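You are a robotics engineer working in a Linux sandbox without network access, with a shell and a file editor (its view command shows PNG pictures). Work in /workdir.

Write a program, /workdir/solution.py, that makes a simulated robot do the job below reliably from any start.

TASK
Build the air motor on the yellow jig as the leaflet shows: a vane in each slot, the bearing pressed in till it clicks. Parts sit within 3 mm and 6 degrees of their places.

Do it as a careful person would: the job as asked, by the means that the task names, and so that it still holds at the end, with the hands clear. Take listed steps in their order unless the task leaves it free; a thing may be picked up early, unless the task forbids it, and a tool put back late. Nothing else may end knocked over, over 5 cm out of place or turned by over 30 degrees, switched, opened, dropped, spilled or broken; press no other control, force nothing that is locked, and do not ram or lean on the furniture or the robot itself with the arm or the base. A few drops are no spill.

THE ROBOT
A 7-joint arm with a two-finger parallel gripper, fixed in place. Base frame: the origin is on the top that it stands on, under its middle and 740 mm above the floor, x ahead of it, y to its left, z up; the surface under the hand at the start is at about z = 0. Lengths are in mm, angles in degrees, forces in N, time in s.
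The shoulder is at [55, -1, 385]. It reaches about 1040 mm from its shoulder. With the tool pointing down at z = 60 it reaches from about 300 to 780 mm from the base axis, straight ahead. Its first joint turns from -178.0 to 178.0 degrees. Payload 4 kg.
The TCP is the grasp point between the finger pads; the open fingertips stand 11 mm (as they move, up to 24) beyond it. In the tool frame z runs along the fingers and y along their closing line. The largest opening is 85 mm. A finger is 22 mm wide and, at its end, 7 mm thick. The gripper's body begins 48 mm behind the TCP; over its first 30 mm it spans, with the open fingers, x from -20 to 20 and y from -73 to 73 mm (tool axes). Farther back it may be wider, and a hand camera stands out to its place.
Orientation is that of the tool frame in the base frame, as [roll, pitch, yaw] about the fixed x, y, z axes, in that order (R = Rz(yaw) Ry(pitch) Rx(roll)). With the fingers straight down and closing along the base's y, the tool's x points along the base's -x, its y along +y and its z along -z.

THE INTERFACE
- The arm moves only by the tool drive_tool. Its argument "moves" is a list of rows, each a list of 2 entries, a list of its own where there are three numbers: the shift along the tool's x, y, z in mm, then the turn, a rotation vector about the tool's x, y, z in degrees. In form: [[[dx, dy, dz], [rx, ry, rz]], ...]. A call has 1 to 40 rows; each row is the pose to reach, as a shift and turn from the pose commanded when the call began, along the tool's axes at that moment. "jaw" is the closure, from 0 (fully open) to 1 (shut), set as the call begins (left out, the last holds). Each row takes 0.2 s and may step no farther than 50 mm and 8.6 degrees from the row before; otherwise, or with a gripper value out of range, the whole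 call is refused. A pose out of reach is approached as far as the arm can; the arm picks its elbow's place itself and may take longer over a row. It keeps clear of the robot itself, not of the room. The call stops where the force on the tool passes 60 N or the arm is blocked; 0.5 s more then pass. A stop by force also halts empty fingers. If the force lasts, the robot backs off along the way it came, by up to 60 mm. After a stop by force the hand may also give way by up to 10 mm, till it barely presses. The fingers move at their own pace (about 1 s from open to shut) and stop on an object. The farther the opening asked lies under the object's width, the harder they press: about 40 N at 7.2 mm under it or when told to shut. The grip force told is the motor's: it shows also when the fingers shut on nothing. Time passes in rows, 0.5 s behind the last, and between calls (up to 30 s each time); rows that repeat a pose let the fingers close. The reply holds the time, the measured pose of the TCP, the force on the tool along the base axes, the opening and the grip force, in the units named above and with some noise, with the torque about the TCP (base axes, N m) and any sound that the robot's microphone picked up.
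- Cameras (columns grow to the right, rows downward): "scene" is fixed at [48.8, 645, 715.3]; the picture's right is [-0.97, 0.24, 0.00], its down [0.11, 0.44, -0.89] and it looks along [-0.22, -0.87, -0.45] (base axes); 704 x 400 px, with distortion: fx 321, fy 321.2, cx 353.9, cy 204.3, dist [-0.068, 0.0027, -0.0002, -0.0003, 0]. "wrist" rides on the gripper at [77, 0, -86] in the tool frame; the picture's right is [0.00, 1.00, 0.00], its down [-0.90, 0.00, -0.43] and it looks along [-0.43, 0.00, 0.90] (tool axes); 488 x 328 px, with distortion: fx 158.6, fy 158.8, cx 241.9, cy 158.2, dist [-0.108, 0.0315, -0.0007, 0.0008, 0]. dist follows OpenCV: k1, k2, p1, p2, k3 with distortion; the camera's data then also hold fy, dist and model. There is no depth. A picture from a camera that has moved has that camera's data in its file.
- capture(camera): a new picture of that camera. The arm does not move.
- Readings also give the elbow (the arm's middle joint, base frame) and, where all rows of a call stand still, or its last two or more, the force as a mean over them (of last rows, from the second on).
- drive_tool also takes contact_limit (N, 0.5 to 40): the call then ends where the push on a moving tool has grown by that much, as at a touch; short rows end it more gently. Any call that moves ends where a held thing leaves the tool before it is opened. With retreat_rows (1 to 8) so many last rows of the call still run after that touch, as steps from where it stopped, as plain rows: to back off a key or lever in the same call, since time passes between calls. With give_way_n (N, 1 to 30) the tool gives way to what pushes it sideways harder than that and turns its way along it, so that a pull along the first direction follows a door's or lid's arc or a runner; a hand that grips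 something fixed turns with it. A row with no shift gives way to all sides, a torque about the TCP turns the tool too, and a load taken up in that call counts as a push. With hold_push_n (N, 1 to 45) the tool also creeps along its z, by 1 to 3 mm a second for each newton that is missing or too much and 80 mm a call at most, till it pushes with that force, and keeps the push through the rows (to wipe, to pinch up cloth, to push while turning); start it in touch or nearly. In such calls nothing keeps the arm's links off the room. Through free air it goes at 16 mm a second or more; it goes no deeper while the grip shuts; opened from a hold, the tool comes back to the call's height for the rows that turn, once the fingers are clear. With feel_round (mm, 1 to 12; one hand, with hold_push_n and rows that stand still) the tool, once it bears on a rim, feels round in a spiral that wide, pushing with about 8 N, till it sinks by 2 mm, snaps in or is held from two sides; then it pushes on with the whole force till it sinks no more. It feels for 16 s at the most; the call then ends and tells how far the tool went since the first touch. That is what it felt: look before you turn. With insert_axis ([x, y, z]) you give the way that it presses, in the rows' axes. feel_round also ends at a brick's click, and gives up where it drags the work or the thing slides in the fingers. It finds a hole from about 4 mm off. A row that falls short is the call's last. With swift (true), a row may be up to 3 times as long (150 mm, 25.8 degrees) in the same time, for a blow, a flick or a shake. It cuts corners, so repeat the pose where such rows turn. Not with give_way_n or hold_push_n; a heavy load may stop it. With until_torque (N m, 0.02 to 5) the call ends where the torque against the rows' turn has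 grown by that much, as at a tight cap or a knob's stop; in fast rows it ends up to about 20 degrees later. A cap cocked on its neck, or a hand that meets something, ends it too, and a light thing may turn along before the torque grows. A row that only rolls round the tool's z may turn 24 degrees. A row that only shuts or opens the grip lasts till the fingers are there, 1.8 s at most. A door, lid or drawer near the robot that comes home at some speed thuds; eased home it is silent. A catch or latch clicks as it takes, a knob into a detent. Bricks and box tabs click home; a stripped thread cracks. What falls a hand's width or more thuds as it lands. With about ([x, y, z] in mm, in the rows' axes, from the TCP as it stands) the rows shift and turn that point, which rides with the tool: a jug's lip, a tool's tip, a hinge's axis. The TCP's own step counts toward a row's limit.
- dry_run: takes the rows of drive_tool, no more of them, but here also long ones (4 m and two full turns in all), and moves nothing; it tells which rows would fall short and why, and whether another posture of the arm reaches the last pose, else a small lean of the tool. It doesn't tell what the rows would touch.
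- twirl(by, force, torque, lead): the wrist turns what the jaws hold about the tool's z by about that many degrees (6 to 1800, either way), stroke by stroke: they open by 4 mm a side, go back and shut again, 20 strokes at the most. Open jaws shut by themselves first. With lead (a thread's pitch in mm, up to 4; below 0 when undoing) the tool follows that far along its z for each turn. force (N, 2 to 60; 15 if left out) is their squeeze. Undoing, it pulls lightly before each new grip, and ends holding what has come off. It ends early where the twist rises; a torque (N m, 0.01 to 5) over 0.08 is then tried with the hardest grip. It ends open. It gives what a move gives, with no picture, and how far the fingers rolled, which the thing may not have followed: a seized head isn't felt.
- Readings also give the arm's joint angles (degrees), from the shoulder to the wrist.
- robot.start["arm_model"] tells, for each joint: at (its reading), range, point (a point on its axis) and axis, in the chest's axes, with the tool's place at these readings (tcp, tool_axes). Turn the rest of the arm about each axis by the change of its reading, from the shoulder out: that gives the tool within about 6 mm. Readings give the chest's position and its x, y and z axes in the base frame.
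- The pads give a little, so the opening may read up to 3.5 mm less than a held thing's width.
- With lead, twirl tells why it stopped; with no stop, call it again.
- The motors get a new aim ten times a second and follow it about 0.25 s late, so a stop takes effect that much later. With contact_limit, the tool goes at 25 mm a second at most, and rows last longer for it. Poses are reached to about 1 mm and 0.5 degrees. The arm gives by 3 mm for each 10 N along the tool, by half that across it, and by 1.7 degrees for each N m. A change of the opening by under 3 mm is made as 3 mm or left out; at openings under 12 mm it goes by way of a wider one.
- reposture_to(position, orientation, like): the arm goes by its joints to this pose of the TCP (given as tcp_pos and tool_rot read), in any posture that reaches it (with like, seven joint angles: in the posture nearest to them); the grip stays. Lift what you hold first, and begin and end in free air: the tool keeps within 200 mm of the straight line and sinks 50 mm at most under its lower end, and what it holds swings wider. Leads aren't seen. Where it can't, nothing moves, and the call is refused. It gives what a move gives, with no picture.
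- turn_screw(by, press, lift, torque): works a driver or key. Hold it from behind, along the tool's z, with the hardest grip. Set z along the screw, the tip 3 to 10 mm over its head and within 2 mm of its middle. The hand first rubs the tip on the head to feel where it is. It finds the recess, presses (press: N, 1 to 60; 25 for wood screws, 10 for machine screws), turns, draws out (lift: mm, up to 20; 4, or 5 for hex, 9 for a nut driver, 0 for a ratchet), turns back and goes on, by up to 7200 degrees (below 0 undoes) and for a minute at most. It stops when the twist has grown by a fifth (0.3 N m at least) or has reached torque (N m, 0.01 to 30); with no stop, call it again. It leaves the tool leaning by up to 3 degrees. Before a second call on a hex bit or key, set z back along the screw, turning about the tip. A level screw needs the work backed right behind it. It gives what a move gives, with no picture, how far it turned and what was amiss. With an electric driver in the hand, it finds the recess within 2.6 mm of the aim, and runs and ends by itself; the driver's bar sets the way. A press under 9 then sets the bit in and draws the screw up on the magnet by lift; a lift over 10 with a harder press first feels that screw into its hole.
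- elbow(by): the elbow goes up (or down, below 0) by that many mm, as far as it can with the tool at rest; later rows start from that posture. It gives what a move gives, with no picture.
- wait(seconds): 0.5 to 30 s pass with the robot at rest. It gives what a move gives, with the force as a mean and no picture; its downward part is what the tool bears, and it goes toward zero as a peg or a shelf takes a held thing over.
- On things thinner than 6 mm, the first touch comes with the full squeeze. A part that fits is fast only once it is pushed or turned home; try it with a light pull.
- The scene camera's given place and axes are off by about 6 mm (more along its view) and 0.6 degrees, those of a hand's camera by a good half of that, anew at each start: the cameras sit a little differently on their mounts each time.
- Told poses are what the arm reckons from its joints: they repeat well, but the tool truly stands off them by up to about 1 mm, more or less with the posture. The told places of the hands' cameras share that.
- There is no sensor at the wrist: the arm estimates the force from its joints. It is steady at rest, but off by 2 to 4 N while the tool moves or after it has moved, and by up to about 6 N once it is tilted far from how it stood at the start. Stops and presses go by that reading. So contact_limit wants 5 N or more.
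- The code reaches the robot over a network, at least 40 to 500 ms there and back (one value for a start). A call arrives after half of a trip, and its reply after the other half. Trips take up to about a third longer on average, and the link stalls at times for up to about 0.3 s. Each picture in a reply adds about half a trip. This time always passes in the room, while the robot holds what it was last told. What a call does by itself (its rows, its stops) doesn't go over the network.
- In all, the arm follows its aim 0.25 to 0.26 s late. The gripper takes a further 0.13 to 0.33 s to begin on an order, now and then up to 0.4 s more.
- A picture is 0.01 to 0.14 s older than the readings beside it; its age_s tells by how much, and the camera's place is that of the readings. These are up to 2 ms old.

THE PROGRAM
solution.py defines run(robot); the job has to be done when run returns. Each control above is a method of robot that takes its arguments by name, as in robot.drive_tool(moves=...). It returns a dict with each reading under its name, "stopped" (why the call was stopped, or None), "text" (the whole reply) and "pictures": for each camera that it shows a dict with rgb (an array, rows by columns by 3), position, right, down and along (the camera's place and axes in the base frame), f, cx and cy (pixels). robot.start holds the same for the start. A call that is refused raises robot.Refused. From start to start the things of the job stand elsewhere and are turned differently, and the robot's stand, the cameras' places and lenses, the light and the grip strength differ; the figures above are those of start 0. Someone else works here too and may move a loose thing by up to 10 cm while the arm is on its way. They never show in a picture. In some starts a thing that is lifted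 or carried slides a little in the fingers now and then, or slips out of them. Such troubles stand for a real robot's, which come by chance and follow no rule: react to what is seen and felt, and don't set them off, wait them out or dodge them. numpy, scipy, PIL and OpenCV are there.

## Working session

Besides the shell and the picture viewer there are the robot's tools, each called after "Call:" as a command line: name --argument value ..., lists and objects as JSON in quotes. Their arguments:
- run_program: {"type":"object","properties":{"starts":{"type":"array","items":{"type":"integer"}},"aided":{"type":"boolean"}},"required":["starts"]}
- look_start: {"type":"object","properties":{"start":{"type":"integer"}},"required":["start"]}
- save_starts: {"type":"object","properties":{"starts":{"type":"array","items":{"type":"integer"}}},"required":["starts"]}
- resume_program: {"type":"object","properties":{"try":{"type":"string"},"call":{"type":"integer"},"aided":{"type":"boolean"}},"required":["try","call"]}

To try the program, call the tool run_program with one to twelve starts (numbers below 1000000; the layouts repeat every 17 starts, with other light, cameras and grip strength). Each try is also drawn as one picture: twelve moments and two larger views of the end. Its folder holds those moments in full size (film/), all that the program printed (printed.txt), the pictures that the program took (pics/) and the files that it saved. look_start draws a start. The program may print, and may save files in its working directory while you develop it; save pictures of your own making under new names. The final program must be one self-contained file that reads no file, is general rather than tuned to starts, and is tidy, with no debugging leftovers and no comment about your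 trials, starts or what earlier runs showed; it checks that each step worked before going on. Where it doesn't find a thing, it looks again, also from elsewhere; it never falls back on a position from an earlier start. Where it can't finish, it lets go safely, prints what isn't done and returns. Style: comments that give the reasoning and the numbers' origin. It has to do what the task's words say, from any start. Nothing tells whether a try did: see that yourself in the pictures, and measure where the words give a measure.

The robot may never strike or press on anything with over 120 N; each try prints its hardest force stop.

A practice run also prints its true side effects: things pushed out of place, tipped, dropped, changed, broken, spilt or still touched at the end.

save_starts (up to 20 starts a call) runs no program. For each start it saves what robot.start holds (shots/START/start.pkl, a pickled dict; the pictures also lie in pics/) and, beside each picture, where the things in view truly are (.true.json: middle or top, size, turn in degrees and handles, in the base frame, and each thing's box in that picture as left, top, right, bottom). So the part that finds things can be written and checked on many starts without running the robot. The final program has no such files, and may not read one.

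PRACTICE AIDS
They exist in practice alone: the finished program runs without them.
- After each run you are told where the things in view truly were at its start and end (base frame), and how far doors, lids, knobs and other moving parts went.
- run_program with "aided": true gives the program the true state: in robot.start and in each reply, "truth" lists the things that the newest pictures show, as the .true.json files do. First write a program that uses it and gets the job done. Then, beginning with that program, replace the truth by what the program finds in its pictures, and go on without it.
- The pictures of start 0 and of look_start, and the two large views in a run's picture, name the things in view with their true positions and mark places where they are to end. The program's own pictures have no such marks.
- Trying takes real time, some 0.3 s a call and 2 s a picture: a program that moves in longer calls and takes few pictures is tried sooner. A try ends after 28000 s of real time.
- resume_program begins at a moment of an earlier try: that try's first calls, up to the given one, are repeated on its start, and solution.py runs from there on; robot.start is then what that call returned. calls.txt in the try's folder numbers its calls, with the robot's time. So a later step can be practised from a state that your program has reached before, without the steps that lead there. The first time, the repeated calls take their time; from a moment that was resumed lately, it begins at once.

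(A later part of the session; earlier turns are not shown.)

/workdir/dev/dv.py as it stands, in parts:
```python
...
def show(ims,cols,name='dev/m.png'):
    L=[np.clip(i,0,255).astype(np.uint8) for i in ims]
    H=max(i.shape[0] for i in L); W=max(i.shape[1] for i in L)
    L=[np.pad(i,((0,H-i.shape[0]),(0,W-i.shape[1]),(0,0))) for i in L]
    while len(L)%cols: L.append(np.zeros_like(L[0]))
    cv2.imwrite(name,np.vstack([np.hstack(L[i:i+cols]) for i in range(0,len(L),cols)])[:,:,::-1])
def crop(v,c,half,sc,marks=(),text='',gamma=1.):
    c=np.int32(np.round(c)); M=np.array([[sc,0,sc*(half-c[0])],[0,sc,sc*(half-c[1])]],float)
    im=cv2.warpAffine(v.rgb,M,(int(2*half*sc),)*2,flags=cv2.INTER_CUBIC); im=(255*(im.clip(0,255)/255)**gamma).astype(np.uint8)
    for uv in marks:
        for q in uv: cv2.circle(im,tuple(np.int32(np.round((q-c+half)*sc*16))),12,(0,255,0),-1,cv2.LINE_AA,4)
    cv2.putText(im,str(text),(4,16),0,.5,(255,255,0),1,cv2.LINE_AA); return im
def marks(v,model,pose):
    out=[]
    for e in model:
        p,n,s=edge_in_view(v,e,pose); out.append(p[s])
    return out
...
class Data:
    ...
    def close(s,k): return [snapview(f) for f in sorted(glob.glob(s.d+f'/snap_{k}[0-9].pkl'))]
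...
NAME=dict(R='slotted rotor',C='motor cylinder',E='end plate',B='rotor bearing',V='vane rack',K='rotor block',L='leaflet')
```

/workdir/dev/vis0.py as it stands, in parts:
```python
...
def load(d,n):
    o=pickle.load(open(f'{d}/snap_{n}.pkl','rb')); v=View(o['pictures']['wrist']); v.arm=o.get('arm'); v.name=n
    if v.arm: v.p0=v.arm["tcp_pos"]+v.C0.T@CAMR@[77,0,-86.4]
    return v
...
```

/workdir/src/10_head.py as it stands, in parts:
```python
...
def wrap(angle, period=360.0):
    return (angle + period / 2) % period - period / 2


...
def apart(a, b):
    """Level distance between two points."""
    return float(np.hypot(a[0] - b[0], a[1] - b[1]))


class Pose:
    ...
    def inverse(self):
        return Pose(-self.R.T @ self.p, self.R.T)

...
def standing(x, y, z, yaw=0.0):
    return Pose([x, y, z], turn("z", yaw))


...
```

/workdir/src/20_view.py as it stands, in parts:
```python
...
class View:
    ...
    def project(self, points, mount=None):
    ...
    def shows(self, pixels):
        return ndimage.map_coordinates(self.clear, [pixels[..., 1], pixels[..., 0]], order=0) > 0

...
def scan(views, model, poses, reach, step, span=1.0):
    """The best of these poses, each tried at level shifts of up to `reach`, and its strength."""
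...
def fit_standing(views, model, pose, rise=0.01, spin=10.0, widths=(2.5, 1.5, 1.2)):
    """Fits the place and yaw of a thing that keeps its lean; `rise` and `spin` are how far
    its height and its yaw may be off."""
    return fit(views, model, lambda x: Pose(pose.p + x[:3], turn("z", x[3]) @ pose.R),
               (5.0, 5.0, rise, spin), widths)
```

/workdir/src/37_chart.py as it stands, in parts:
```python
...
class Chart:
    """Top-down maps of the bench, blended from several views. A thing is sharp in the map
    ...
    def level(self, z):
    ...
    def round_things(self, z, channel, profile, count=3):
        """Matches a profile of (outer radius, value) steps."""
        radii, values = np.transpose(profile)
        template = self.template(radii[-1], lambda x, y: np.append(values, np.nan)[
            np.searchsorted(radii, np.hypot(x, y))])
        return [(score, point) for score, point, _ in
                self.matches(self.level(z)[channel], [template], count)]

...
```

```bash
cd /workdir; cat dev/e1.py dev/e2.py dev/e3.py dev/e5.py dev/t12.py dev/t11.py
```

```text
def grip_pose(part, tip_z, width, heading, tilt=0.0):
    """fingertips' middle at tip_z over the part's origin"""
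    h = hand((0, 0, 0), heading, tilt)
    return Pose(part([0, 0, tip_z]) - h.R[:, 2] * tip_reach(width), h.R)
def run(robot):
    a = Arm(robot); a.mount = np.array([0.26, 5.44, -6.13, -0.27, -0.34, -0.14])
    J = standing(452.4, -183.9, 0, -45)
    a.travel(hand([400, -250, 300], 180 - 36)); st(a)
    # rotor
    rotor = standing(381.1, -291.6, 0, -26)
    g = grip_pose(rotor, 36, 35, -26 + 90 + 60)
    a.travel(g.shifted([0, 0, 70]), jaw=0.3); a.look('r_over')
    a.move(g.shifted([0, 0, 3])); st(a, 'near'); a.move(g); st(a, 'at'); a.settle(g); st(a, 'settled'); a.look('r_at')
    a.jaws(0); st(a, 'shut'); print(a.reply['text']); a.look('r_shut')
    held = a.pose.inverse() @ rotor
    a.move(a.aim.shifted([0, 0, 40])); st(a, 'up'); a.look('r_up')
    # place: heading 135 + 30 relative -> slots at jig yaw mod 60
    goal = standing(J.p[0], J.p[1], JIG_FLOOR + 4, -45 + 0) 
    goal = Pose(goal.p, turn('z', -45 + 60) ) @ held.inverse()
    print('heading', heading_and_tilt(goal), twist_of(goal))
    a.travel(goal.shifted([0, 0, 20])); st(a, 'over'); a.look('r_overjig')
    a.move(goal); st(a, 'hover'); a.settle(goal); st(a, 'settled'); a.look('r_hover')
    left = a.feel(np.array([0, 0, -29.0])); st(a, f'left {left:.1f}'); a.look('r_in')
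    if left > 6:
        a.note(robot.drive_tool(moves=[[[0,0,0],[0,0,0]]]*2, hold_push_n=8, feel_round=3)); a.aim = a.pose; print(a.reply['text']); st(a, 'felt')
    a.jaws(50); st(a, 'open'); a.move(a.aim.shifted([0, 0, 50])); a.look('r_done0')
    a.travel(hand(J([0, 0, 130]), 135, 0), 130); a.look('r_done1')
    a.travel(hand(J([0, 0, 130]), 135, 25), 130); a.look('r_done2')
    # cylinder
    cyl = standing(482.8, 52.1, 0, bearing_of([476.6 - 482.8, 30.2 - 52.1]) + 90)
    g = grip_pose(cyl, 16, 54, 150)
    a.travel(g.shifted([0, 0, 60]), jaw=0.1); a.look('c_over')
    a.move(g); st(a, 'at'); a.settle(g); st(a, 'settled'); a.look('c_at')
    a.jaws(0); st(a, 'shut'); a.look('c_shut')
    held = a.pose.inverse() @ cyl
    a.move(a.aim.shifted([0, 0, 40])); st(a, 'up'); a.look('c_up')
    goal = J.at_height(100) @ held.inverse()
    print('heading', heading_and_tilt(goal), twist_of(goal))
    a.travel(goal.shifted([0, 0, 10])); st(a, 'over'); a.look('c_overjig')
    a.move(goal); st(a, 'hover'); a.settle(goal); st(a, 'settled'); a.look('c_hover')
    left = a.feel(np.array([0, 0, -61.0])); st(a, f'left {left:.1f}'); a.look('c_in')
def grip_pose(part, tip_z, width, heading, tilt=0.0):
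    """fingertips' middle at tip_z over the part's origin"""
    h = hand((0, 0, 0), heading, tilt)
    return Pose(part([0, 0, tip_z]) - h.R[:, 2] * tip_reach(width), h.R)
def run(robot):
    a = Arm(robot); a.mount = np.array([0.26, 5.44, -6.13, -0.27, -0.34, -0.14])
    J = standing(452.4, -183.9, 0, -45)
    a.jaws(75); a.move(a.aim.shifted([0, 0, 50])); a.look('c_done0')
    for i, (h, t) in enumerate([(135, 0), (135, 25), (225, 0), (45, 0), (135, -15)]):
        a.travel(hand(J([0, 0, 120]), h, t), 120); a.look(f'c_done{i+1}')
    for k, (slot, h, t) in enumerate([(15, 105, 0), (75, 165, 0), (135, 225, -15), (195, 105, 15), (255, 165, 15), (315, 225, 25)]):
        vane = standing(651.1 + (k - 2.5) * 36 * np.cos(np.radians(-16.7)), -369.0 + (k - 2.5) * 36 * np.sin(np.radians(-16.7)), 6, 73.3)
        g = grip_pose(vane, 28, 10, 163.3, t)
        a.travel(g.shifted([0, 0, 30]), jaw=1 - 30 / 85); a.look(f'v{k}_over')
        a.move(g); a.settle(g); st(a, f'v{k} settled'); a.look(f'v{k}_at')
        a.jaws(0); st(a, 'shut'); a.look(f'v{k}_shut')
        held = a.pose.inverse() @ vane
        a.move(a.aim.shifted([0, 0, 40])); a.look(f'v{k}_up')
        c = J.p + 13 * towards(slot)
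        goal = standing(c[0], c[1], 83, h - 90) @ held.inverse()
        a.travel(goal.shifted([0, 0, 5])); 
        a.move(goal); a.settle(goal); st(a, 'settled'); a.look(f'v{k}_hover')
        left = a.feel(np.array([0, 0, -12.0])); st(a, f'left {left:.1f}'); a.look(f'v{k}_in')
        if left > 4:
            a.note(robot.drive_tool(moves=[[[0,0,0],[0,0,0]]]*2, hold_push_n=5, feel_round=2, insert_axis=list(a.pose.R.T @ [0,0,-1.]))); a.aim = a.pose; st(a, 'felt'); print([l for l in a.reply['text'].split('\n') if 'since' in l]);  a.look(f'v{k}_felt')
        a.jaws(18); st(a, 'open'); a.move(a.aim.shifted([0, 0, 15]), jaw=0.3); a.look(f'v{k}_done')
    for i, (h, t) in enumerate([(135, 0), (135, 25)]):
        a.travel(hand(J([0, 0, 120]), h, t), 120, jaw=0); a.look(f'v_done{i+1}')
def grip_pose(part, tip_z, width, heading, tilt=0.0):
    """fingertips' middle at tip_z over the part's origin"""
    h = hand((0, 0, 0), heading, tilt)
    return Pose(part([0, 0, tip_z]) - h.R[:, 2] * tip_reach(width), h.R)
def tail(a): print([l for l in a.reply['text'].split('\n') if not l.split(':')[0] in ('clock','tcp_pos','tool_rot','wrist_force','mean force','ft_torque','gripper_width','grasp_force','joint angles','elbow','chest position','chest axes','stops so far') and 'joints allow' not in l], [k for k in a.reply if k not in ('clock','tcp_pos','tool_rot','wrist_force','mean force','ft_torque','gripper_width','grasp_force','joint angles','elbow','chest position','chest axes','text','stopped','pictures','truth')])
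def run(robot):
    a = Arm(robot); a.mount = np.array([0.26, 5.44, -6.13, -0.27, -0.34, -0.14])
    J = standing(452.4, -183.9, 0, -45)
    plate = standing(541.95, -484.25, 0, 125.4)
    g = grip_pose(plate, 8, 32.8, 215.4)
    a.travel(g.shifted([0, 0, 40]), jaw=1 - 44 / 85); a.look('p_over')
    a.move(g); a.settle(g); st(a, 'settled'); a.look('p_at')
    a.jaws(0); st(a, 'shut'); a.look('p_shut')
    held = a.pose.inverse() @ plate
    a.move(a.aim.shifted([0, 0, 40])); a.look('p_up')
    goal = J.at_height(99) @ held.inverse()
    a.travel(goal.shifted([0, 0, 10])); st(a, 'over'); tail(a)
    a.move(goal); a.settle(goal); st(a, 'settled'); a.look('p_hover')
    left = a.feel(np.array([0, 0, -22.0])); st(a, f'left {left:.1f}'); a.look('p_in')
    if left > 5:
        a.note(robot.drive_tool(moves=[[[0,0,0],[0,0,0]]]*2, hold_push_n=8, feel_round=2)); a.aim = a.pose; st(a, 'felt'); tail(a)
    a.jaws(44); a.move(a.aim.shifted([0, 0, 30]), jaw=0.2); a.look('p_done')
    b = standing(483.05, -285.05, 0, 0)
    g = grip_pose(b, 3.5, 26, 225)
    g = grip_pose(b, 3.5, 26, 135)
    a.travel(g.shifted([0, 0, 40]), jaw=1 - 36 / 85); a.look('b_over')
    a.move(g); a.settle(g); st(a, 'settled'); a.look('b_at')
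    a.jaws(0); st(a, 'shut'); a.look('b_shut')
    held = a.pose.inverse() @ b
    a.move(a.aim.shifted([0, 0, 40])); a.look('b_up')
    goal = J.at_height(99) @ held.inverse()
    a.travel(goal.shifted([0, 0, 10])); st(a, 'over'); tail(a)
    a.move(goal); a.settle(goal); st(a, 'settled'); a.look('b_hover')
    left = a.feel(np.array([0, 0, -9.0]), step=1); st(a, f'left {left:.1f}'); a.look('b_in')
    a.jaws(36); a.move(a.aim.shifted([0, 0, 15])); a.look('b_set')
    a.jaws(12.5); st(a)
    goal = hand(J([0, 0, 106 + tip_reach(12.5)]), 135); a.move(goal); a.settle(goal)
    left = a.feel(np.array([0, 0, -11.0]), step=1); st(a, f'touch {left:.1f}'); tail(a)
    for k in range(14):
        a.note(robot.drive_tool(moves=[[[0,0,2.0],[0,0,0]]]*3)); st(a, 'tip %.1f' % (a.pose.p[2] - tip_reach(12.5))); tail(a)
        if a.reply['stopped'] or abs(a.reply['mean force'][2]) > 48: break
    a.note(robot.drive_tool(moves=[[[0,0,-40.0],[0,0,0]]]*2)); a.aim = a.pose; a.jaws(70); a.look('b_done')
    a.travel(hand(J([0, 0, 125]), 135, 25), 125); a.look('b_done2')
    a.travel(hand(J([0, 0, 125]), 135, -20), 125); a.look('b_done3')
def run(robot):
    a = Arm(robot)
    rough = search_jig(a)
    jig = measure_jig(a, rough)
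    print('jig', jig.p, round(jig.yaw, 2), 'mount', a.mount)
    _pk.dump((jig.p, jig.yaw, a.mount), open('jig.pkl', 'wb'))
    views = survey(a, jig)
    T = {}
    for v in views:
        for t in v.truth or []:
            if t['name'] != 'fibre vane': T[t['name']] = t
    for name, key in (('slotted rotor', 'R'), ('motor cylinder', 'C'), ('end plate', 'E'), ('rotor bearing', 'B'), ('vane rack', 'V')):
        if name not in T: print('not seen', name); continue
        t = T[name]; top = t['foot_top_z'][1] if key != 'V' else 44
        pts = [np.array([*t['centre'][:2], top], float)]
        if key == 'V': pts = [pts[0] + d * towards(t['yaw']) for d in (-54, 54)]
        n = 0
        for p in pts:
            for tws, tilts, ahead in (((0, 30, -30), (0, -10, 10, -20, 20, 30), 3), ((50, -50, 25, 0), (20, 10, 30, 0, -10, -20), -8)):
                for tw, tilt in [(x, y) for y in tilts for x in tws]:
                    pose = viewpoint(p, 170, tw, tilt, ahead)
                    pose = pose.at_height(max(pose.p[2], 118 if apart(p, jig.p) < 130 else 100))
                    if within_reach(pose):
                        if not a.travel(pose): st(a, 'short ' + key)
                        a.look(f'{key}{n}'); n += 1; break
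exec(open('dev/dv.py').read())
def rep(k,L,d):
    t=d.T[NAME[k]]; o=f' |{k}'
    for s,p in L:
        q=p.p if isinstance(p,Pose) else p; e=apart(q,t['centre'])
        o+=f' {s:.2f}'+(f'*{e:.0f}' if e<20 else 'c' if apart(q,d.T[NAME["C"]]['centre'])<25 else 'j' if apart(q,d.jig.p)<40 else 'e' if apart(q,d.T[NAME["E"]]['centre'])<25 else '')
    return o
for n in range(17):
    d=Data(n); t0=time.time(); c=Chart(d.survey,d.jig); o=f'{n:2d}'
    L=d.T['leaflet']; l=standing(*L['centre'][:2],0,L['yaw']).inverse()@c.leaflet; o+=f' L{l.p[0]:.0f},{l.p[1]:.0f},{l.yaw:.0f}'
    o+=rep('B',c.round_things(8.,'r',[(5.2,30),(7.6,160),(10.7,80),(12.9,160),(16,90)],2),d)
    o+=rep('C',c.round_things(38.,'grey',[(19,20),(22,80),(27,150),(32,85)],2),d)
    o+=rep('E',c.round_things(8.,'red',[(27,100),(35,0)],2),d)
    o+=rep('R',c.round_things(38.,'grey',[(17.7,40),(27,90)],4),d)
    o+=rep('V',c.oblong_things(c.tinted(19.,.27,.15),*RACK_HALF,2),d)
    o+=rep('K',c.oblong_things(c.tinted(29.,.27,.15),40,35,2),d)
    print(o,f'{time.time()-t0:.1f}s')
exec(open('dev/dv.py').read())
ims=[]
for n in range(17):
    d=Data(n); out=f'{n:2d}'
    for k,model,yaws in (('R',ROTOR_FACE_EDGES+ROTOR_SIDES,range(0,60,6)),('C',CYLINDER_EDGES,range(0,360,5)),('E',PLATE_EDGES,range(0,360,5)),('B',BEARING_EDGES,[0])):
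        t=d.T[NAME[k]]; V=d.close(k); c=np.array(t['centre'],float); z=t['foot_top_z'][0]
        if t['tilt']: out+=' lying'+' '*32; continue
        t0=time.time()
        p,s=scan(V[:1],model,[standing(c[0]+1,c[1]-1,z,y) for y in yaws],3,1)
        p,sh=fit_standing(V[:1],model,p); q,sh2=fit_standing(V[1:],model,p); r,sh3=fit_standing(V,model,p,rise=4)
        e=p.p-c; per=60 if k=='R' else 360
        out+=f' |{k} {e[0]:4.1f} {e[1]:4.1f} {wrap(p.yaw-t["yaw"],per) if k!="B" else 0:4.1f} s{s:3.1f} {sh:.2f} d{apart(p.p,q.p):.1f} z{r.p[2]-z:4.1f}'
        if n in (0,5,7,12): ims.append(crop(V[0],V[0].project(p([0,0,t['foot_top_z'][1]-z-5])),32,5,marks(V[0],model,p)))
    print(out)
show(ims,8)
```

View /workdir/start0/pics/000_scene.png

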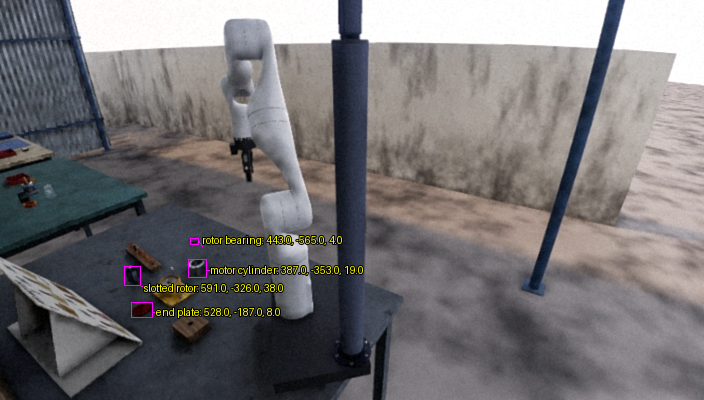

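```bash
cd /workdir; cat > dev/lay.py <<'E'
exec(open('dev/dv.py').read())
for n in range(17):
    D=Data(n); inv=D.jig.inverse()
    print(n,'jig',D.jig.p[:2].round(),round(D.jig.yaw), 'robot',inv([0,0,0])[:2].round(), end=' | ')
    for k in 'RCEBVK':
        t=D.T.get(NAME[k])
        if t: print(k,inv(t['centre'])[:3].round().astype(int), round(wrap(t.get('turn',t.get('yaw',0))-D.jig.yaw)) if k in 'VK' else '',end=' ')
    print()
print(D.T)
E
python3 dev/lay.py
```

```text
0 jig [ 452. -254.] -45 robot [-500. -140.] | R [149  47  38]  C [  23 -116   19]  E [  6 101   8]  B [ 213 -226    4]  V [267 -41  10] -4 K [-199   60   15] 0 
1 jig [ 452. -184.] -45 robot [-449. -191.] | R [  26 -126   38]  C [-146  188   19]  E [ 276 -148    8]  B [ 93 -50   4]  V [271  10  10] 28 K [-200   60   15] 0 
2 jig [ 382. -184.] -45 robot [-400. -140.] | R [-55 -11  46]  C [ -79 -106   19]  E [  82 -105    8]  B [ 22 192   4]  V [222  64  10] 1 K [-200   60   15] 0 
3 jig [ 140. -450.] -90 robot [-450. -140.] | R [-201  -36   38]  C [ -60 -124   19]  E [-42 148   8]  B [-106  -38    4]  V [270  62  10] -9 K [-200   60   15] 0 
4 jig [ 488. -149.] -45 robot [-450. -240.] | R [-97 -23  38]  C [ -32 -159   19]  E [-160  143    8]  B [ 229 -209    4]  V [ 177 -118   10] -23 K [-201   61   15] 0 
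5 jig [ 453. -254.] -45 robot [-500. -141.] | R [ -63 -117   38]  C [-72  94  19]  E [  24 -156    8]  B [173  88   4]  V [236 -18  10] 25 K [-200   59   15] 0 
6 jig [417. -76.] -45 robot [-349. -240.] | R [89 82 38]  C [  9 140  19]  E [-14 -89   8]  B [159  45   4]  V [207 -53  10] 14 K [-199   59   15] 0 
7 jig [ 452. -254.] -45 robot [-500. -139.] | R [ -5 107  38]  C [-154 -149   19]  E [  54 -182    8]  B [105  64   4]  V [254   4  10] 25 K [-199   60   15] 0 
8 jig [ 382. -184.] -45 robot [-401. -138.] | R [-125  -48   38]  C [-191 -146   19]  E [-31 110   8]  B [   0 -113    4]  V [211 -27  10] 0 K [-200   61   15] 0 
9 jig [ 487. -219.] -45 robot [-500. -189.] | R [115  31  18]  C [-108  -69   19]  E [-60  83   8]  B [212  82   4]  V [234 -80  10] 33 K [-200   61   15] 0 
10 jig [ 417. -148.] -45 robot [-401. -188.] | R [-58 -58  38]  C [-63  91  19]  E [109  98   8]  B [324  29   4]  V [124 -98  10] 28 K [-199   61   15] 0 
11 jig [450.  40.] 0 robot [-450.  -40.] | R [  1 135  38]  C [-159 -147   19]  E [342 135   8]  B [ 218 -160    4]  V [230 -50  10] 0 K [-200   60   15] 0 
12 jig [ 416. -220.] -45 robot [-450. -138.] | R [152 103  38]  C [ -99 -104   19]  E [117 -21   8]  B [ 125 -130    4]  V [274 -36  10] 10 K [-200   61   15] 0 
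13 jig [ 488. -148.] -45 robot [-450. -240.] | R [-295   22   38]  C [-120 -141   19]  E [ 257 -224    8]  B [256 155   4]  V [150 -31  10] 24 K [-200   60   15] 0 
14 jig [ 452. -184.] -45 robot [-450. -190.] | R [98 70 38]  C [-93 129  19]  E [423 -38   8]  B [293  27   4]  V [ 113 -177   10] -26 K [-199   60   15] 0 
15 jig [361. 275.] 45 robot [-450.   61.] | R [ 41 122  38]  C [ -53 -204   19]  E [400   9   8]  B [-29  99   4]  V [ 102 -171   10] -20 K [-199   60   15] 0 
16 jig [ 523. -184.] -45 robot [-500. -240.] | R [ -36 -127   38]  C [-145  -70   19]  E [  4 169   8]  B [ 220 -194    4]  V [218 -37  10] 4 K [-200   60   15] 0 
{'slotted rotor': {'name': 'slotted rotor', 'centre': [408.0, -248.0, 38.0], 'size': [36.0, 36.0, 76.0], 'yaw': -111.0, 'tilt': 0, 'foot_top_z': [0.0, 76.0]}, 'motor cylinder': {'name': 'motor cylinder', 'centre': [371.0, -131.0, 19.0], 'size': [54.0, 54.0, 38.0], 'yaw': -104.0, 'tilt': 0, 'foot_top_z': [0.0, 38.0]}, 'end plate': {'name': 'end plate', 'centre': [646.0, -67.0, 8.0], 'size': [54.0, 54.0, 15.0], 'yaw': 38.0, 'tilt': 0, 'foot_top_z': [0.0, 15.0]}, 'rotor bearing': {'name': 'rotor bearing', 'centre': [542.0, -476.0, 4.0], 'size': [26.0, 26.0, 8.0], 'yaw': -69.0, 'tilt': 0, 'foot_top_z': [0.0, 8.0]}, 'rotor block': {'name': 'rotor block', 'centre': [424.0, 0.0, 15.0], 'size': [80.0, 70.0, 29.0], 'yaw': -45.0, 'tilt': 0, 'foot_top_z': [0.0, 29.0]}, 'vane rack': {'name': 'vane rack', 'centre': [651.0, -364.0, 10.0], 'size': [220.0, 40.0, 19.0], 'yaw': -41.0, 'tilt': 0, 'foot_top_z': [0.0, 19.0]}, 'leaflet': {'name': 'leaflet', 'centre': [819.0, -4.0, 133.0], 'size': [420.0, 193.0, 265.0], 'yaw': -44.0, 'tilt': 0, 'foot_top_z': [0.0, 265.0]}}
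```

```bash
cd /workdir; cat > dev/t13.py <<'E'
exec(open('dev/dv.py').read())
ims=[]
for n in range(17):
    d=Data(n); c=Chart(d.survey,d.jig); t=d.T[NAME['R']]
    o=f'{n:2d}'
    am=pickle.load(open(f'shots/{n}/start.pkl','rb'))['arm_model'] if os.path.exists(f'shots/{n}/start.pkl') else None
    z=18. if t['tilt'] else 76.
    for ch,prof in (('b',[(4.5,180),(6,100),(16,50)]),('grey',[(4.5,180),(6,100),(12,50)]),('grey',[(4.5,180),(6,100),(17,40),(24,90)])):
        L=c.round_things(z,ch,prof,4)
        o+=' |'+' '.join(f'{s:.2f}'+('*%d'%apart(p,t['centre']) if apart(p,t['centre'])<(40 if t['tilt'] else 12) else '') for s,p in L)
    print(o)
    q=d.jig.inverse()(t['centre']); i,j=int((q[1]+400)/1.5),int((q[0]+450)/1.5)
    for zz in (z,60.):
        l=c.level(zz); im=np.dstack([l['r'],l['r']-l['red'],l['b']])[i-35:i+35,j-35:j+35]
        ims.append(cv2.resize(im*1.2,None,fx=2,fy=2))
show(ims,10)
print(am if am is None else json.dumps(am,default=str)[:900])
E
python3 dev/t13.py; ls shots
```

```text
 0 |0.60*0 0.57 0.51 0.50 |0.78*0 0.67 0.51 0.49 |0.49*0 0.44 0.32 0.31
 1 |0.64*0 0.61 0.54 0.53 |0.81*0 0.56 0.54 0.50 |0.56*0 0.36 0.30 0.29
 2 |0.57*3 0.53 0.48 0.48 |0.67*3 0.59 0.54 0.48 |0.38 0.34*3 0.32 0.31
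 3 |0.76*1 0.61 0.49 0.48 |0.83*1 0.58 0.55 0.53 |0.44*1 0.39 0.32 0.30
 4 |0.77*1 0.60 0.54 0.49 |0.84*1 0.57 0.55 0.47 |0.49*1 0.36 0.29 0.28
 5 |0.68*2 0.60 0.46 0.45 |0.81*1 0.49 0.46 0.45 |0.54*2 0.38 0.30 0.29
 6 |0.68 0.68*1 0.51 0.49 |0.81*1 0.51 0.50 0.46 |0.44*3 0.43 0.28 0.26
 7 |0.76*1 0.63 0.50 0.50 |0.85*1 0.53 0.48 0.47 |0.67*1 0.43 0.30 0.30
 8 |0.79*1 0.62 0.59 0.55 |0.85*1 0.63 0.56 0.50 |0.41*0 0.37 0.36 0.29
 9 |0.70 0.69 0.69*32 0.56*32 |0.76*32 0.62*32 0.56 0.54 |0.49*32 0.36*32 0.33 0.28
10 |0.75*0 0.51 0.50 0.45 |0.84*0 0.56 0.53 0.53 |0.51*1 0.38 0.30 0.29
11 |0.78*1 0.52 0.45 0.44 |0.85*1 0.59 0.51 0.48 |0.58*1 0.42 0.42 0.28
12 |0.70*2 0.57 0.50 0.46 |0.84*2 0.63 0.54 0.48 |0.66*2 0.33 0.32 0.30
13 |0.80*0 0.61 0.61 0.59 |0.86*0 0.58 0.57 0.53 |0.46*0 0.35 0.34 0.30
14 |0.73*1 0.63 0.53 0.47 |0.85*1 0.56 0.55 0.49 |0.53*1 0.39 0.29 0.29
15 |0.74*1 0.48 0.45 0.42 |0.85*1 0.47 0.45 0.45 |0.58*1 0.44 0.31 0.30
16 |0.70*2 0.66 0.61 0.56 |0.80*2 0.55 0.52 0.52 |0.61*2 0.41 0.39 0.33
{"at": [20.24, 31.72, 50.27, 83.46, -24.58, 76.28, -148.36], "range": [[-175.0, 175.0], [-126.0, 126.0], [-175.0, 175.0], [2.0, 145.0], [-175.0, 175.0], [-117.0, 117.0], [-175.0, 175.0]], "point": [[60.0, 0.0, -128.3], [61.9, -5.0, 0.0], [167.8, 27.2, 179.0], [274.1, 70.8, 355.4], [449.1, -30.1, 303.4], [536.8, -83.9, 278.3], [536.9, -83.8, 110.9]], "axis": [[0.0, 0.0, 1.0], [-0.346, 0.9382, 0.0], [-0.4933, -0.1819, -0.8506], [0.3926, 0.8261, -0.4043], [-0.8274, 0.5092, 0.2369], [0.5241, 0.8517, -0.0002], [-0.0002, 0.0003, 1.0]], "slides": [false, false, false, false, false, false, false], "tcp": [537.0, -83.8, -31.2], "tool_axes": [[-1.0, -0.0006, -0.0002], [-0.0006, 1.0, -0.0003], [0.0002, -0.0003, -1.0]]}
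0
1
10
11
12
13
14
15
16
2
3
4
5
6
7
8
9
```

View /workdir/dev/m.png

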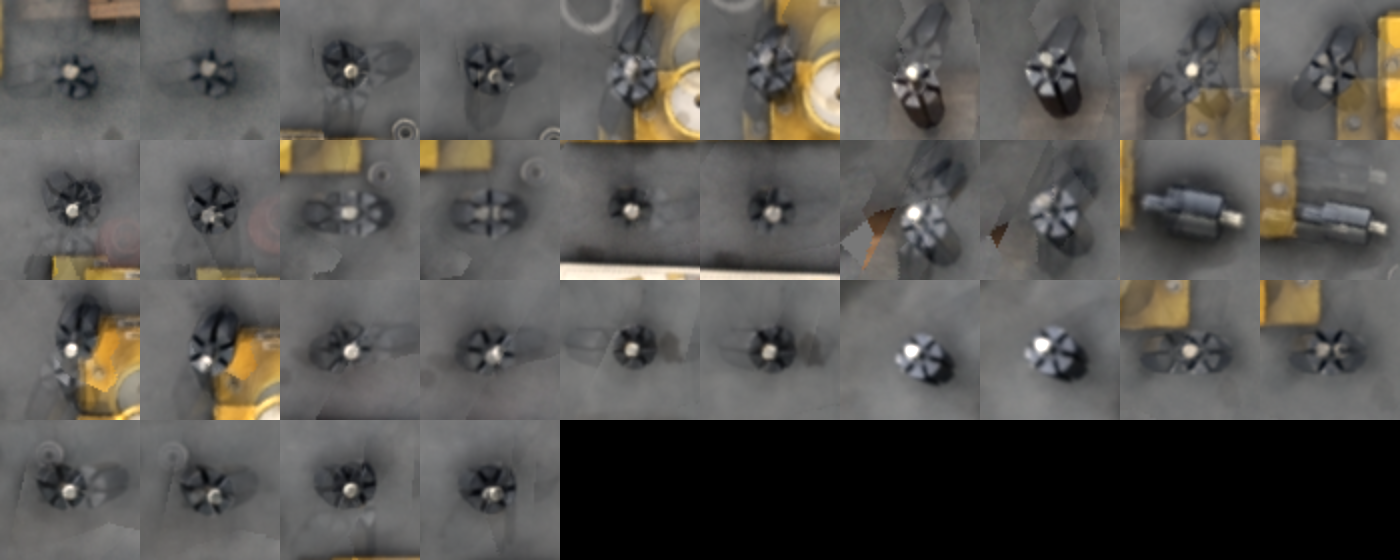

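```bash
cd /workdir; cat > dev/t14.py <<'E'
exec(open('dev/dv.py').read())
for n in range(17):
    o=pickle.load(open(f'shots/{n}/start.pkl','rb')); am=o['arm_model']
    print(n,o['chest position'],o['chest axes'][0],am['point'][0],am['axis'][0],am['point'][1][2],o['tcp_pos'],o['joint angles'])
ims=[]
for n in range(17):
    d=Data(n); V=d.close('V'); t=d.T[NAME['V']]
    true=standing(*t['centre'][:2],0,t['yaw'])
    rack,s=scan(V,RACK_EDGES,[standing(true.p[0]+2,true.p[1]-2,0,true.yaw+a) for a in (-4,-2,0,2,4)],6,1.5)
    rack,sh=fit_standing(V,RACK_EDGES,rack)
    o=f'{n:2d} nV {len(V)} rack {(true.inverse()@rack).p[:2].round(1)} {wrap(rack.yaw-true.yaw):.1f} s{s:.1f} sh {sh:.2f} |'
    for k in range(6):
        VV=V[:2] if k<3 else V[2:]
        slot=rack@RACK_SLOTS[k]
        p,s=scan(VV,RACKED_VANE,[slot],4,.5); p,sh=fit_standing(VV,RACKED_VANE,p,spin=2,widths=(1.5,1.2))
        e=(slot.inverse()@p); o+=f' {e.p[0]:4.1f},{e.p[1]:4.1f} s{s:.1f} {sh:.2f}'
        if n in (0,3,8,13) and k in (1,3): 
            for v in VV: ims.append(crop(v,v.project(p([0,0,28])),24,7,marks(v,RACKED_VANE,p)))
    print(o)
show(ims,4)
E
python3 dev/t14.py
```

```text
0 [0.0, 0.0, 384.9] [1.0, 0.0, 0.0] [60.0, 0.0, -128.3] [0.0, 0.0, 1.0] 0.0 [171.4, -501.1, 294.4] [-77.9, 33.0, -0.5, 82.3, 0.3, 64.8, -102.6]
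1 [0.2, -0.1, 384.8] [1.0, 0.0, 0.0] [60.0, 0.0, -128.3] [0.0, 0.0, 1.0] 0.0 [557.5, -8.5, 305.7] [-36.1, 48.8, -70.0, 83.1, 45.9, 79.8, 144.7]
2 [0.1, 0.0, 384.9] [1.0, 0.0, 0.0] [60.0, 0.0, -128.3] [0.0, 0.0, 1.0] 0.0 [419.7, -327.8, 359.2] [-38.6, 26.2, 6.1, 81.1, -2.8, 72.8, -135.1]
3 [-0.0, 0.0, 384.6] [1.0, 0.0, 0.0] [60.0, 0.0, -128.3] [0.0, 0.0, 1.0] 0.0 [142.0, -437.5, 331.0] [-76.2, 22.3, 4.8, 92.8, -2.1, 64.9, -98.5]
4 [0.1, -0.1, 384.8] [1.0, 0.0004, 0.0] [60.0, 0.0, -128.3] [0.0, 0.0, 1.0] 0.0 [525.5, 162.9, 304.8] [-6.1, 36.8, -43.1, 84.6, 26.0, 68.9, 139.3]
5 [0.2, -0.0, 384.7] [1.0, 0.0004, 0.0] [60.0, 0.0, -128.3] [0.0, 0.0, 1.0] 0.0 [562.1, -32.6, 353.8] [23.3, 33.4, 46.9, 79.4, -24.4, 77.5, -155.8]
6 [-0.2, 0.1, 384.8] [1.0, 0.0004, 0.0] [60.0, 0.0, -128.3] [0.0, 0.0, 1.0] 0.0 [475.0, -203.1, 382.2] [-6.8, 23.3, 29.4, 83.9, -11.7, 75.8, -143.2]
7 [-0.1, 0.0, 384.7] [1.0, 0.0004, 0.0] [60.0, 0.0, -128.3] [0.0, 0.0, 1.0] 0.0 [455.7, -310.6, 308.8] [-29.9, 31.0, 13.6, 83.5, -7.6, 66.5, -135.4]
8 [-0.1, 0.0, 384.8] [1.0, 0.0004, 0.0] [60.0, 0.0, -128.3] [0.0, 0.0, 1.0] 0.0 [259.0, -412.3, 344.1] [-61.0, 23.2, 5.0, 88.9, -2.1, 68.0, -113.5]
9 [0.1, 0.0, 384.7] [1.0, 0.0, 0.0] [60.0, 0.0, -128.3] [0.0, 0.0, 1.0] 0.0 [189.8, -418.3, 325.9] [-70.3, 21.8, 3.7, 94.7, -1.6, 63.6, -105.5]
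10 [-0.1, 0.1, 384.8] [1.0, 0.0004, 0.0] [60.0, 0.0, -128.3] [0.0, 0.0, 1.0] 0.0 [515.6, -170.5, 282.9] [2.9, 33.6, 37.8, 90.1, -22.2, 63.9, -139.8]
11 [0.1, -0.1, 384.9] [1.0, 0.0, 0.0] [60.0, 0.0, -128.3] [0.0, 0.0, 1.0] 0.0 [500.1, 269.6, 309.2] [17.0, 34.9, -24.6, 79.6, 14.8, 68.7, 136.9]
12 [-0.1, -0.2, 384.9] [1.0, 0.0004, 0.0] [60.0, 0.0, -128.3] [0.0, 0.0, 1.0] 0.0 [438.9, -319.0, 385.9] [-31.6, 26.6, 14.1, 76.0, -6.3, 78.2, -134.6]
13 [-0.0, 0.2, 384.9] [1.0, 0.0004, 0.0] [60.0, 0.0, -128.3] [0.0, 0.0, 1.0] 0.0 [532.0, -110.7, 372.0] [16.6, 30.8, 50.1, 81.0, -23.6, 79.0, -146.1]
14 [-0.2, 0.0, 384.8] [1.0, 0.0004, 0.0] [60.0, 0.0, -128.3] [0.0, 0.0, 1.0] 0.0 [367.7, -380.5, 330.3] [-48.6, 27.9, 4.1, 83.9, -2.1, 68.3, -127.0]
15 [0.0, -0.0, 384.7] [1.0, -0.0002, 0.0] [60.0, 0.0, -128.3] [0.0, 0.0, 1.0] 0.0 [483.0, 248.5, 353.9] [16.4, 29.0, -22.5, 80.1, 11.2, 73.1, 140.4]
16 [-0.2, 0.1, 384.9] [1.0, 0.0004, 0.0] [60.0, 0.0, -128.3] [0.0, 0.0, 1.0] 0.0 [536.9, -83.6, 353.6] [20.2, 31.7, 50.3, 83.5, -24.6, 76.3, -148.4]
 0 nV 4 rack [ 0.1 -0.1] 0.4 s5.9 sh 0.96 |  0.2,-0.4 s4.1 0.52 -0.3,-0.1 s3.4 0.47 -0.8, 0.1 s4.2 0.52 -0.5,-0.0 s4.6 0.57 -0.4, 0.2 s4.1 0.52 -0.6, 0.2 s4.1 0.50
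 1 nV 4 rack [ 0.1 -0.1] 0.4 s6.1 sh 0.98 | -0.3, 0.1 s4.5 0.48 -1.0, 0.1 s5.6 0.55 -0.6,-0.1 s4.8 0.50 -1.1, 0.2 s4.5 0.52 -0.7, 0.4 s5.7 0.58  0.7, 0.1 s5.2 0.55
 2 nV 4 rack [0.2 0.2] 0.2 s5.9 sh 0.97 | -0.1, 0.6 s4.9 0.53  1.0, 0.3 s4.9 0.53 -1.0, 0.3 s5.0 0.53  1.3, 0.4 s4.7 0.53  0.1, 0.7 s5.4 0.55  0.1, 0.6 s4.5 0.57
 3 nV 4 rack [ 0.6 -0.7] -0.2 s6.1 sh 0.98 | -0.6, 0.2 s5.6 0.58  0.7, 0.2 s6.0 0.55 -0.4, 0.3 s5.6 0.53 -0.6, 0.5 s4.1 0.50 -0.5, 0.4 s5.4 0.48 -0.6, 0.3 s5.3 0.52
 4 nV 4 rack [0.7 0.1] -0.4 s5.9 sh 0.97 | -0.7, 0.3 s4.0 0.47  0.5, 0.3 s5.1 0.52 -0.6, 0.1 s5.9 0.53  0.4, 0.4 s4.1 0.53  0.4, 0.4 s5.4 0.55  0.3, 0.3 s5.2 0.55
 5 nV 4 rack [1.2 0.4] -0.2 s6.3 sh 0.99 | -0.4, 0.6 s5.1 0.60 -0.6, 0.5 s4.9 0.53 -0.1, 0.7 s4.4 0.48 -0.7, 0.3 s4.8 0.55 -1.5, 0.9 s2.5 0.42 -0.4,-0.0 s5.1 0.55
 6 nV 4 rack [0.2 1.7] -0.2 s5.2 sh 0.93 | -0.1, 0.7 s4.1 0.57 -1.0, 0.5 s4.2 0.60 -0.2, 0.6 s4.6 0.58 -0.7, 0.2 s4.4 0.58  0.1, 0.5 s3.5 0.57 -0.3, 0.4 s4.2 0.60
 7 nV 4 rack [-0.7 -0.3] 0.3 s5.6 sh 0.97 |  0.9,-0.0 s4.1 0.57 -0.4,-0.5 s3.4 0.45 -0.6, 0.1 s4.2 0.53 -0.2,-0.1 s4.2 0.58 -0.5, 0.5 s4.0 0.57 -0.8, 0.3 s4.5 0.57
 8 nV 4 rack [ 0.7 -0.2] 0.3 s6.0 sh 0.97 |  0.7, 0.1 s5.6 0.58 -0.3, 0.2 s4.3 0.53  0.8, 0.4 s5.6 0.60 -0.9, 0.3 s5.6 0.53 -1.0, 0.1 s5.1 0.60 -0.8, 0.3 s5.0 0.55
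 9 nV 4 rack [-0.6 -0.3] 0.1 s5.9 sh 0.97 | -0.7, 0.4 s5.3 0.55 -0.6, 0.3 s4.2 0.43 -0.7, 0.3 s5.0 0.52 -0.1, 0.1 s5.3 0.57  0.1, 0.2 s5.4 0.53  0.8, 0.1 s4.8 0.55
10 nV 4 rack [0.4 0.2] 0.4 s5.9 sh 0.97 |  1.7, 0.2 s4.7 0.52  1.2, 0.6 s5.7 0.53  0.5, 0.3 s5.4 0.53 -0.8, 0.0 s5.1 0.57  0.5, 0.5 s4.8 0.47 -0.4,-0.2 s5.8 0.58
11 nV 4 rack [0.2 0.3] -0.1 s5.4 sh 0.98 | -0.3, 0.1 s3.2 0.47  0.5, 0.2 s4.2 0.53  0.0, 0.2 s4.4 0.57 -0.9,-0.1 s3.4 0.55 -1.0, 0.0 s4.4 0.53  0.3, 0.1 s4.0 0.53
12 nV 4 rack [-0.1 -0.7] 0.5 s5.6 sh 0.99 |  0.1, 0.6 s4.9 0.60 -0.6, 0.5 s4.6 0.52 -0.3, 0.5 s5.0 0.55  0.6, 0.3 s3.7 0.52 -1.1, 0.4 s5.0 0.57 -0.5, 0.3 s4.5 0.57
13 nV 4 rack [-0.5  0. ] -0.3 s5.5 sh 0.96 | -1.1, 0.2 s4.4 0.55  0.1, 0.1 s5.2 0.60  0.5, 0.2 s5.5 0.60 -0.4, 0.0 s4.3 0.55  0.4, 0.1 s5.0 0.53  0.2,-0.0 s3.9 0.53
14 nV 4 rack [0.5 0.1] 0.2 s5.8 sh 0.95 |  0.9,-0.1 s4.1 0.58 -0.3, 0.2 s5.2 0.60 -0.8, 0.2 s4.6 0.48 -0.1,-0.0 s4.6 0.57 -0.4,-0.1 s3.8 0.43 -0.8, 0.0 s4.5 0.58
15 nV 4 rack [0.2 0.3] 0.1 s5.7 sh 0.99 |  0.7,-0.2 s4.3 0.52 -0.1,-0.3 s5.1 0.55 -0.3,-0.1 s5.1 0.55 -0.4,-0.1 s4.1 0.50 -0.8,-0.1 s4.7 0.57 -1.1,-0.3 s4.7 0.55
16 nV 4 rack [-0.6 -0. ] 0.1 s6.0 sh 0.98 |  0.2, 0.2 s4.8 0.57  0.1, 0.3 s4.6 0.57  0.6, 0.3 s5.6 0.57 -0.4,-0.0 s4.4 0.52  0.2, 0.4 s5.0 0.58 -0.6, 0.2 s5.6 0.57
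```

View /workdir/dev/m.png

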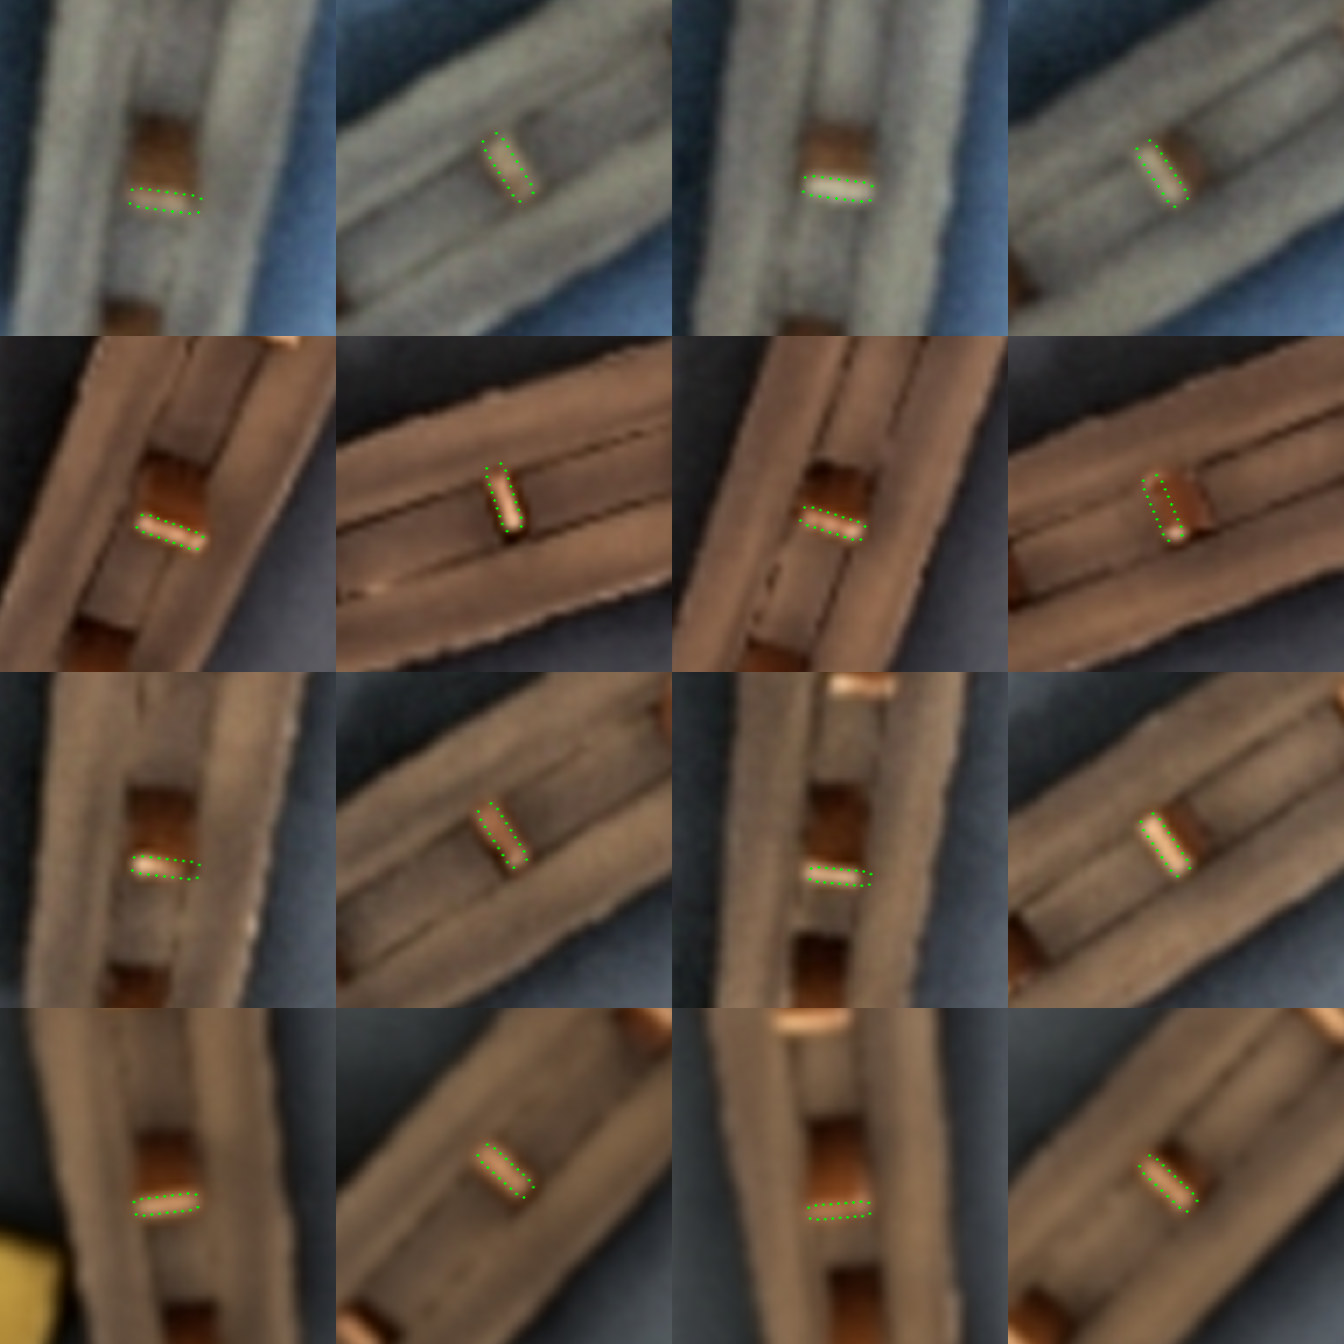

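```bash
cd /workdir; ls runs/009_start1 runs/009_start1/film | head -60; python3 - <<'E'
import cv2,glob
fs=sorted(glob.glob('/workdir/runs/009_start1/film/*'))
print(cv2.imread(fs[0]).shape)
import numpy as np
cv2.imwrite('/workdir/dev/m.png',np.hstack([cv2.imread(fs[k]) for k in (3,8)]))
E
```

```text
runs/009_start1:
calls.txt
film
film.png
pics
printed.txt
snap_b_at.pkl
snap_b_done.pkl
snap_b_done2.pkl
snap_b_done3.pkl
snap_b_hover.pkl
snap_b_in.pkl
snap_b_over.pkl
snap_b_set.pkl
snap_b_shut.pkl
snap_b_up.pkl
snap_p_at.pkl
snap_p_done.pkl
snap_p_hover.pkl
snap_p_in.pkl
snap_p_over.pkl
snap_p_shut.pkl
snap_p_up.pkl
solution.py

runs/009_start1/film:
00_64s.png
01_78s.png
02_97s.png
03_110s.png
04_124s.png
05_138s.png
06_165s.png
07_184s.png
08_204s.png
09_229s.png
10_268s.png
11_295s.png
(400, 640, 3)
```

View /workdir/dev/m.png

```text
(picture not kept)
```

```bash
cd /workdir; cat > dev/t15.py <<'E'
exec(open('dev/dv.py').read())
d=Data(9); t=d.T[NAME['R']]; print(t)
V=d.close('R')+[v for v in d.survey if v.shows(v.project(np.array([t['centre']],float)))[0]]
ims=[crop(v,v.project(np.array(t['centre'],float)),45,4) for v in V[:8]]
show(ims,4)
E
python3 dev/t15.py; ls src
```

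```text
{'name': 'slotted rotor', 'centre': [591.0, -278.0, 18.0], 'size': [36.0, 36.0, 76.0], 'yaw': -124.0, 'tilt': 90, 'foot_top_z': [-3.0, 39.0]}
10_head.py
20_view.py
30_jig.py
35_parts.py
37_chart.py
40_arm.py
50_setup.py
```

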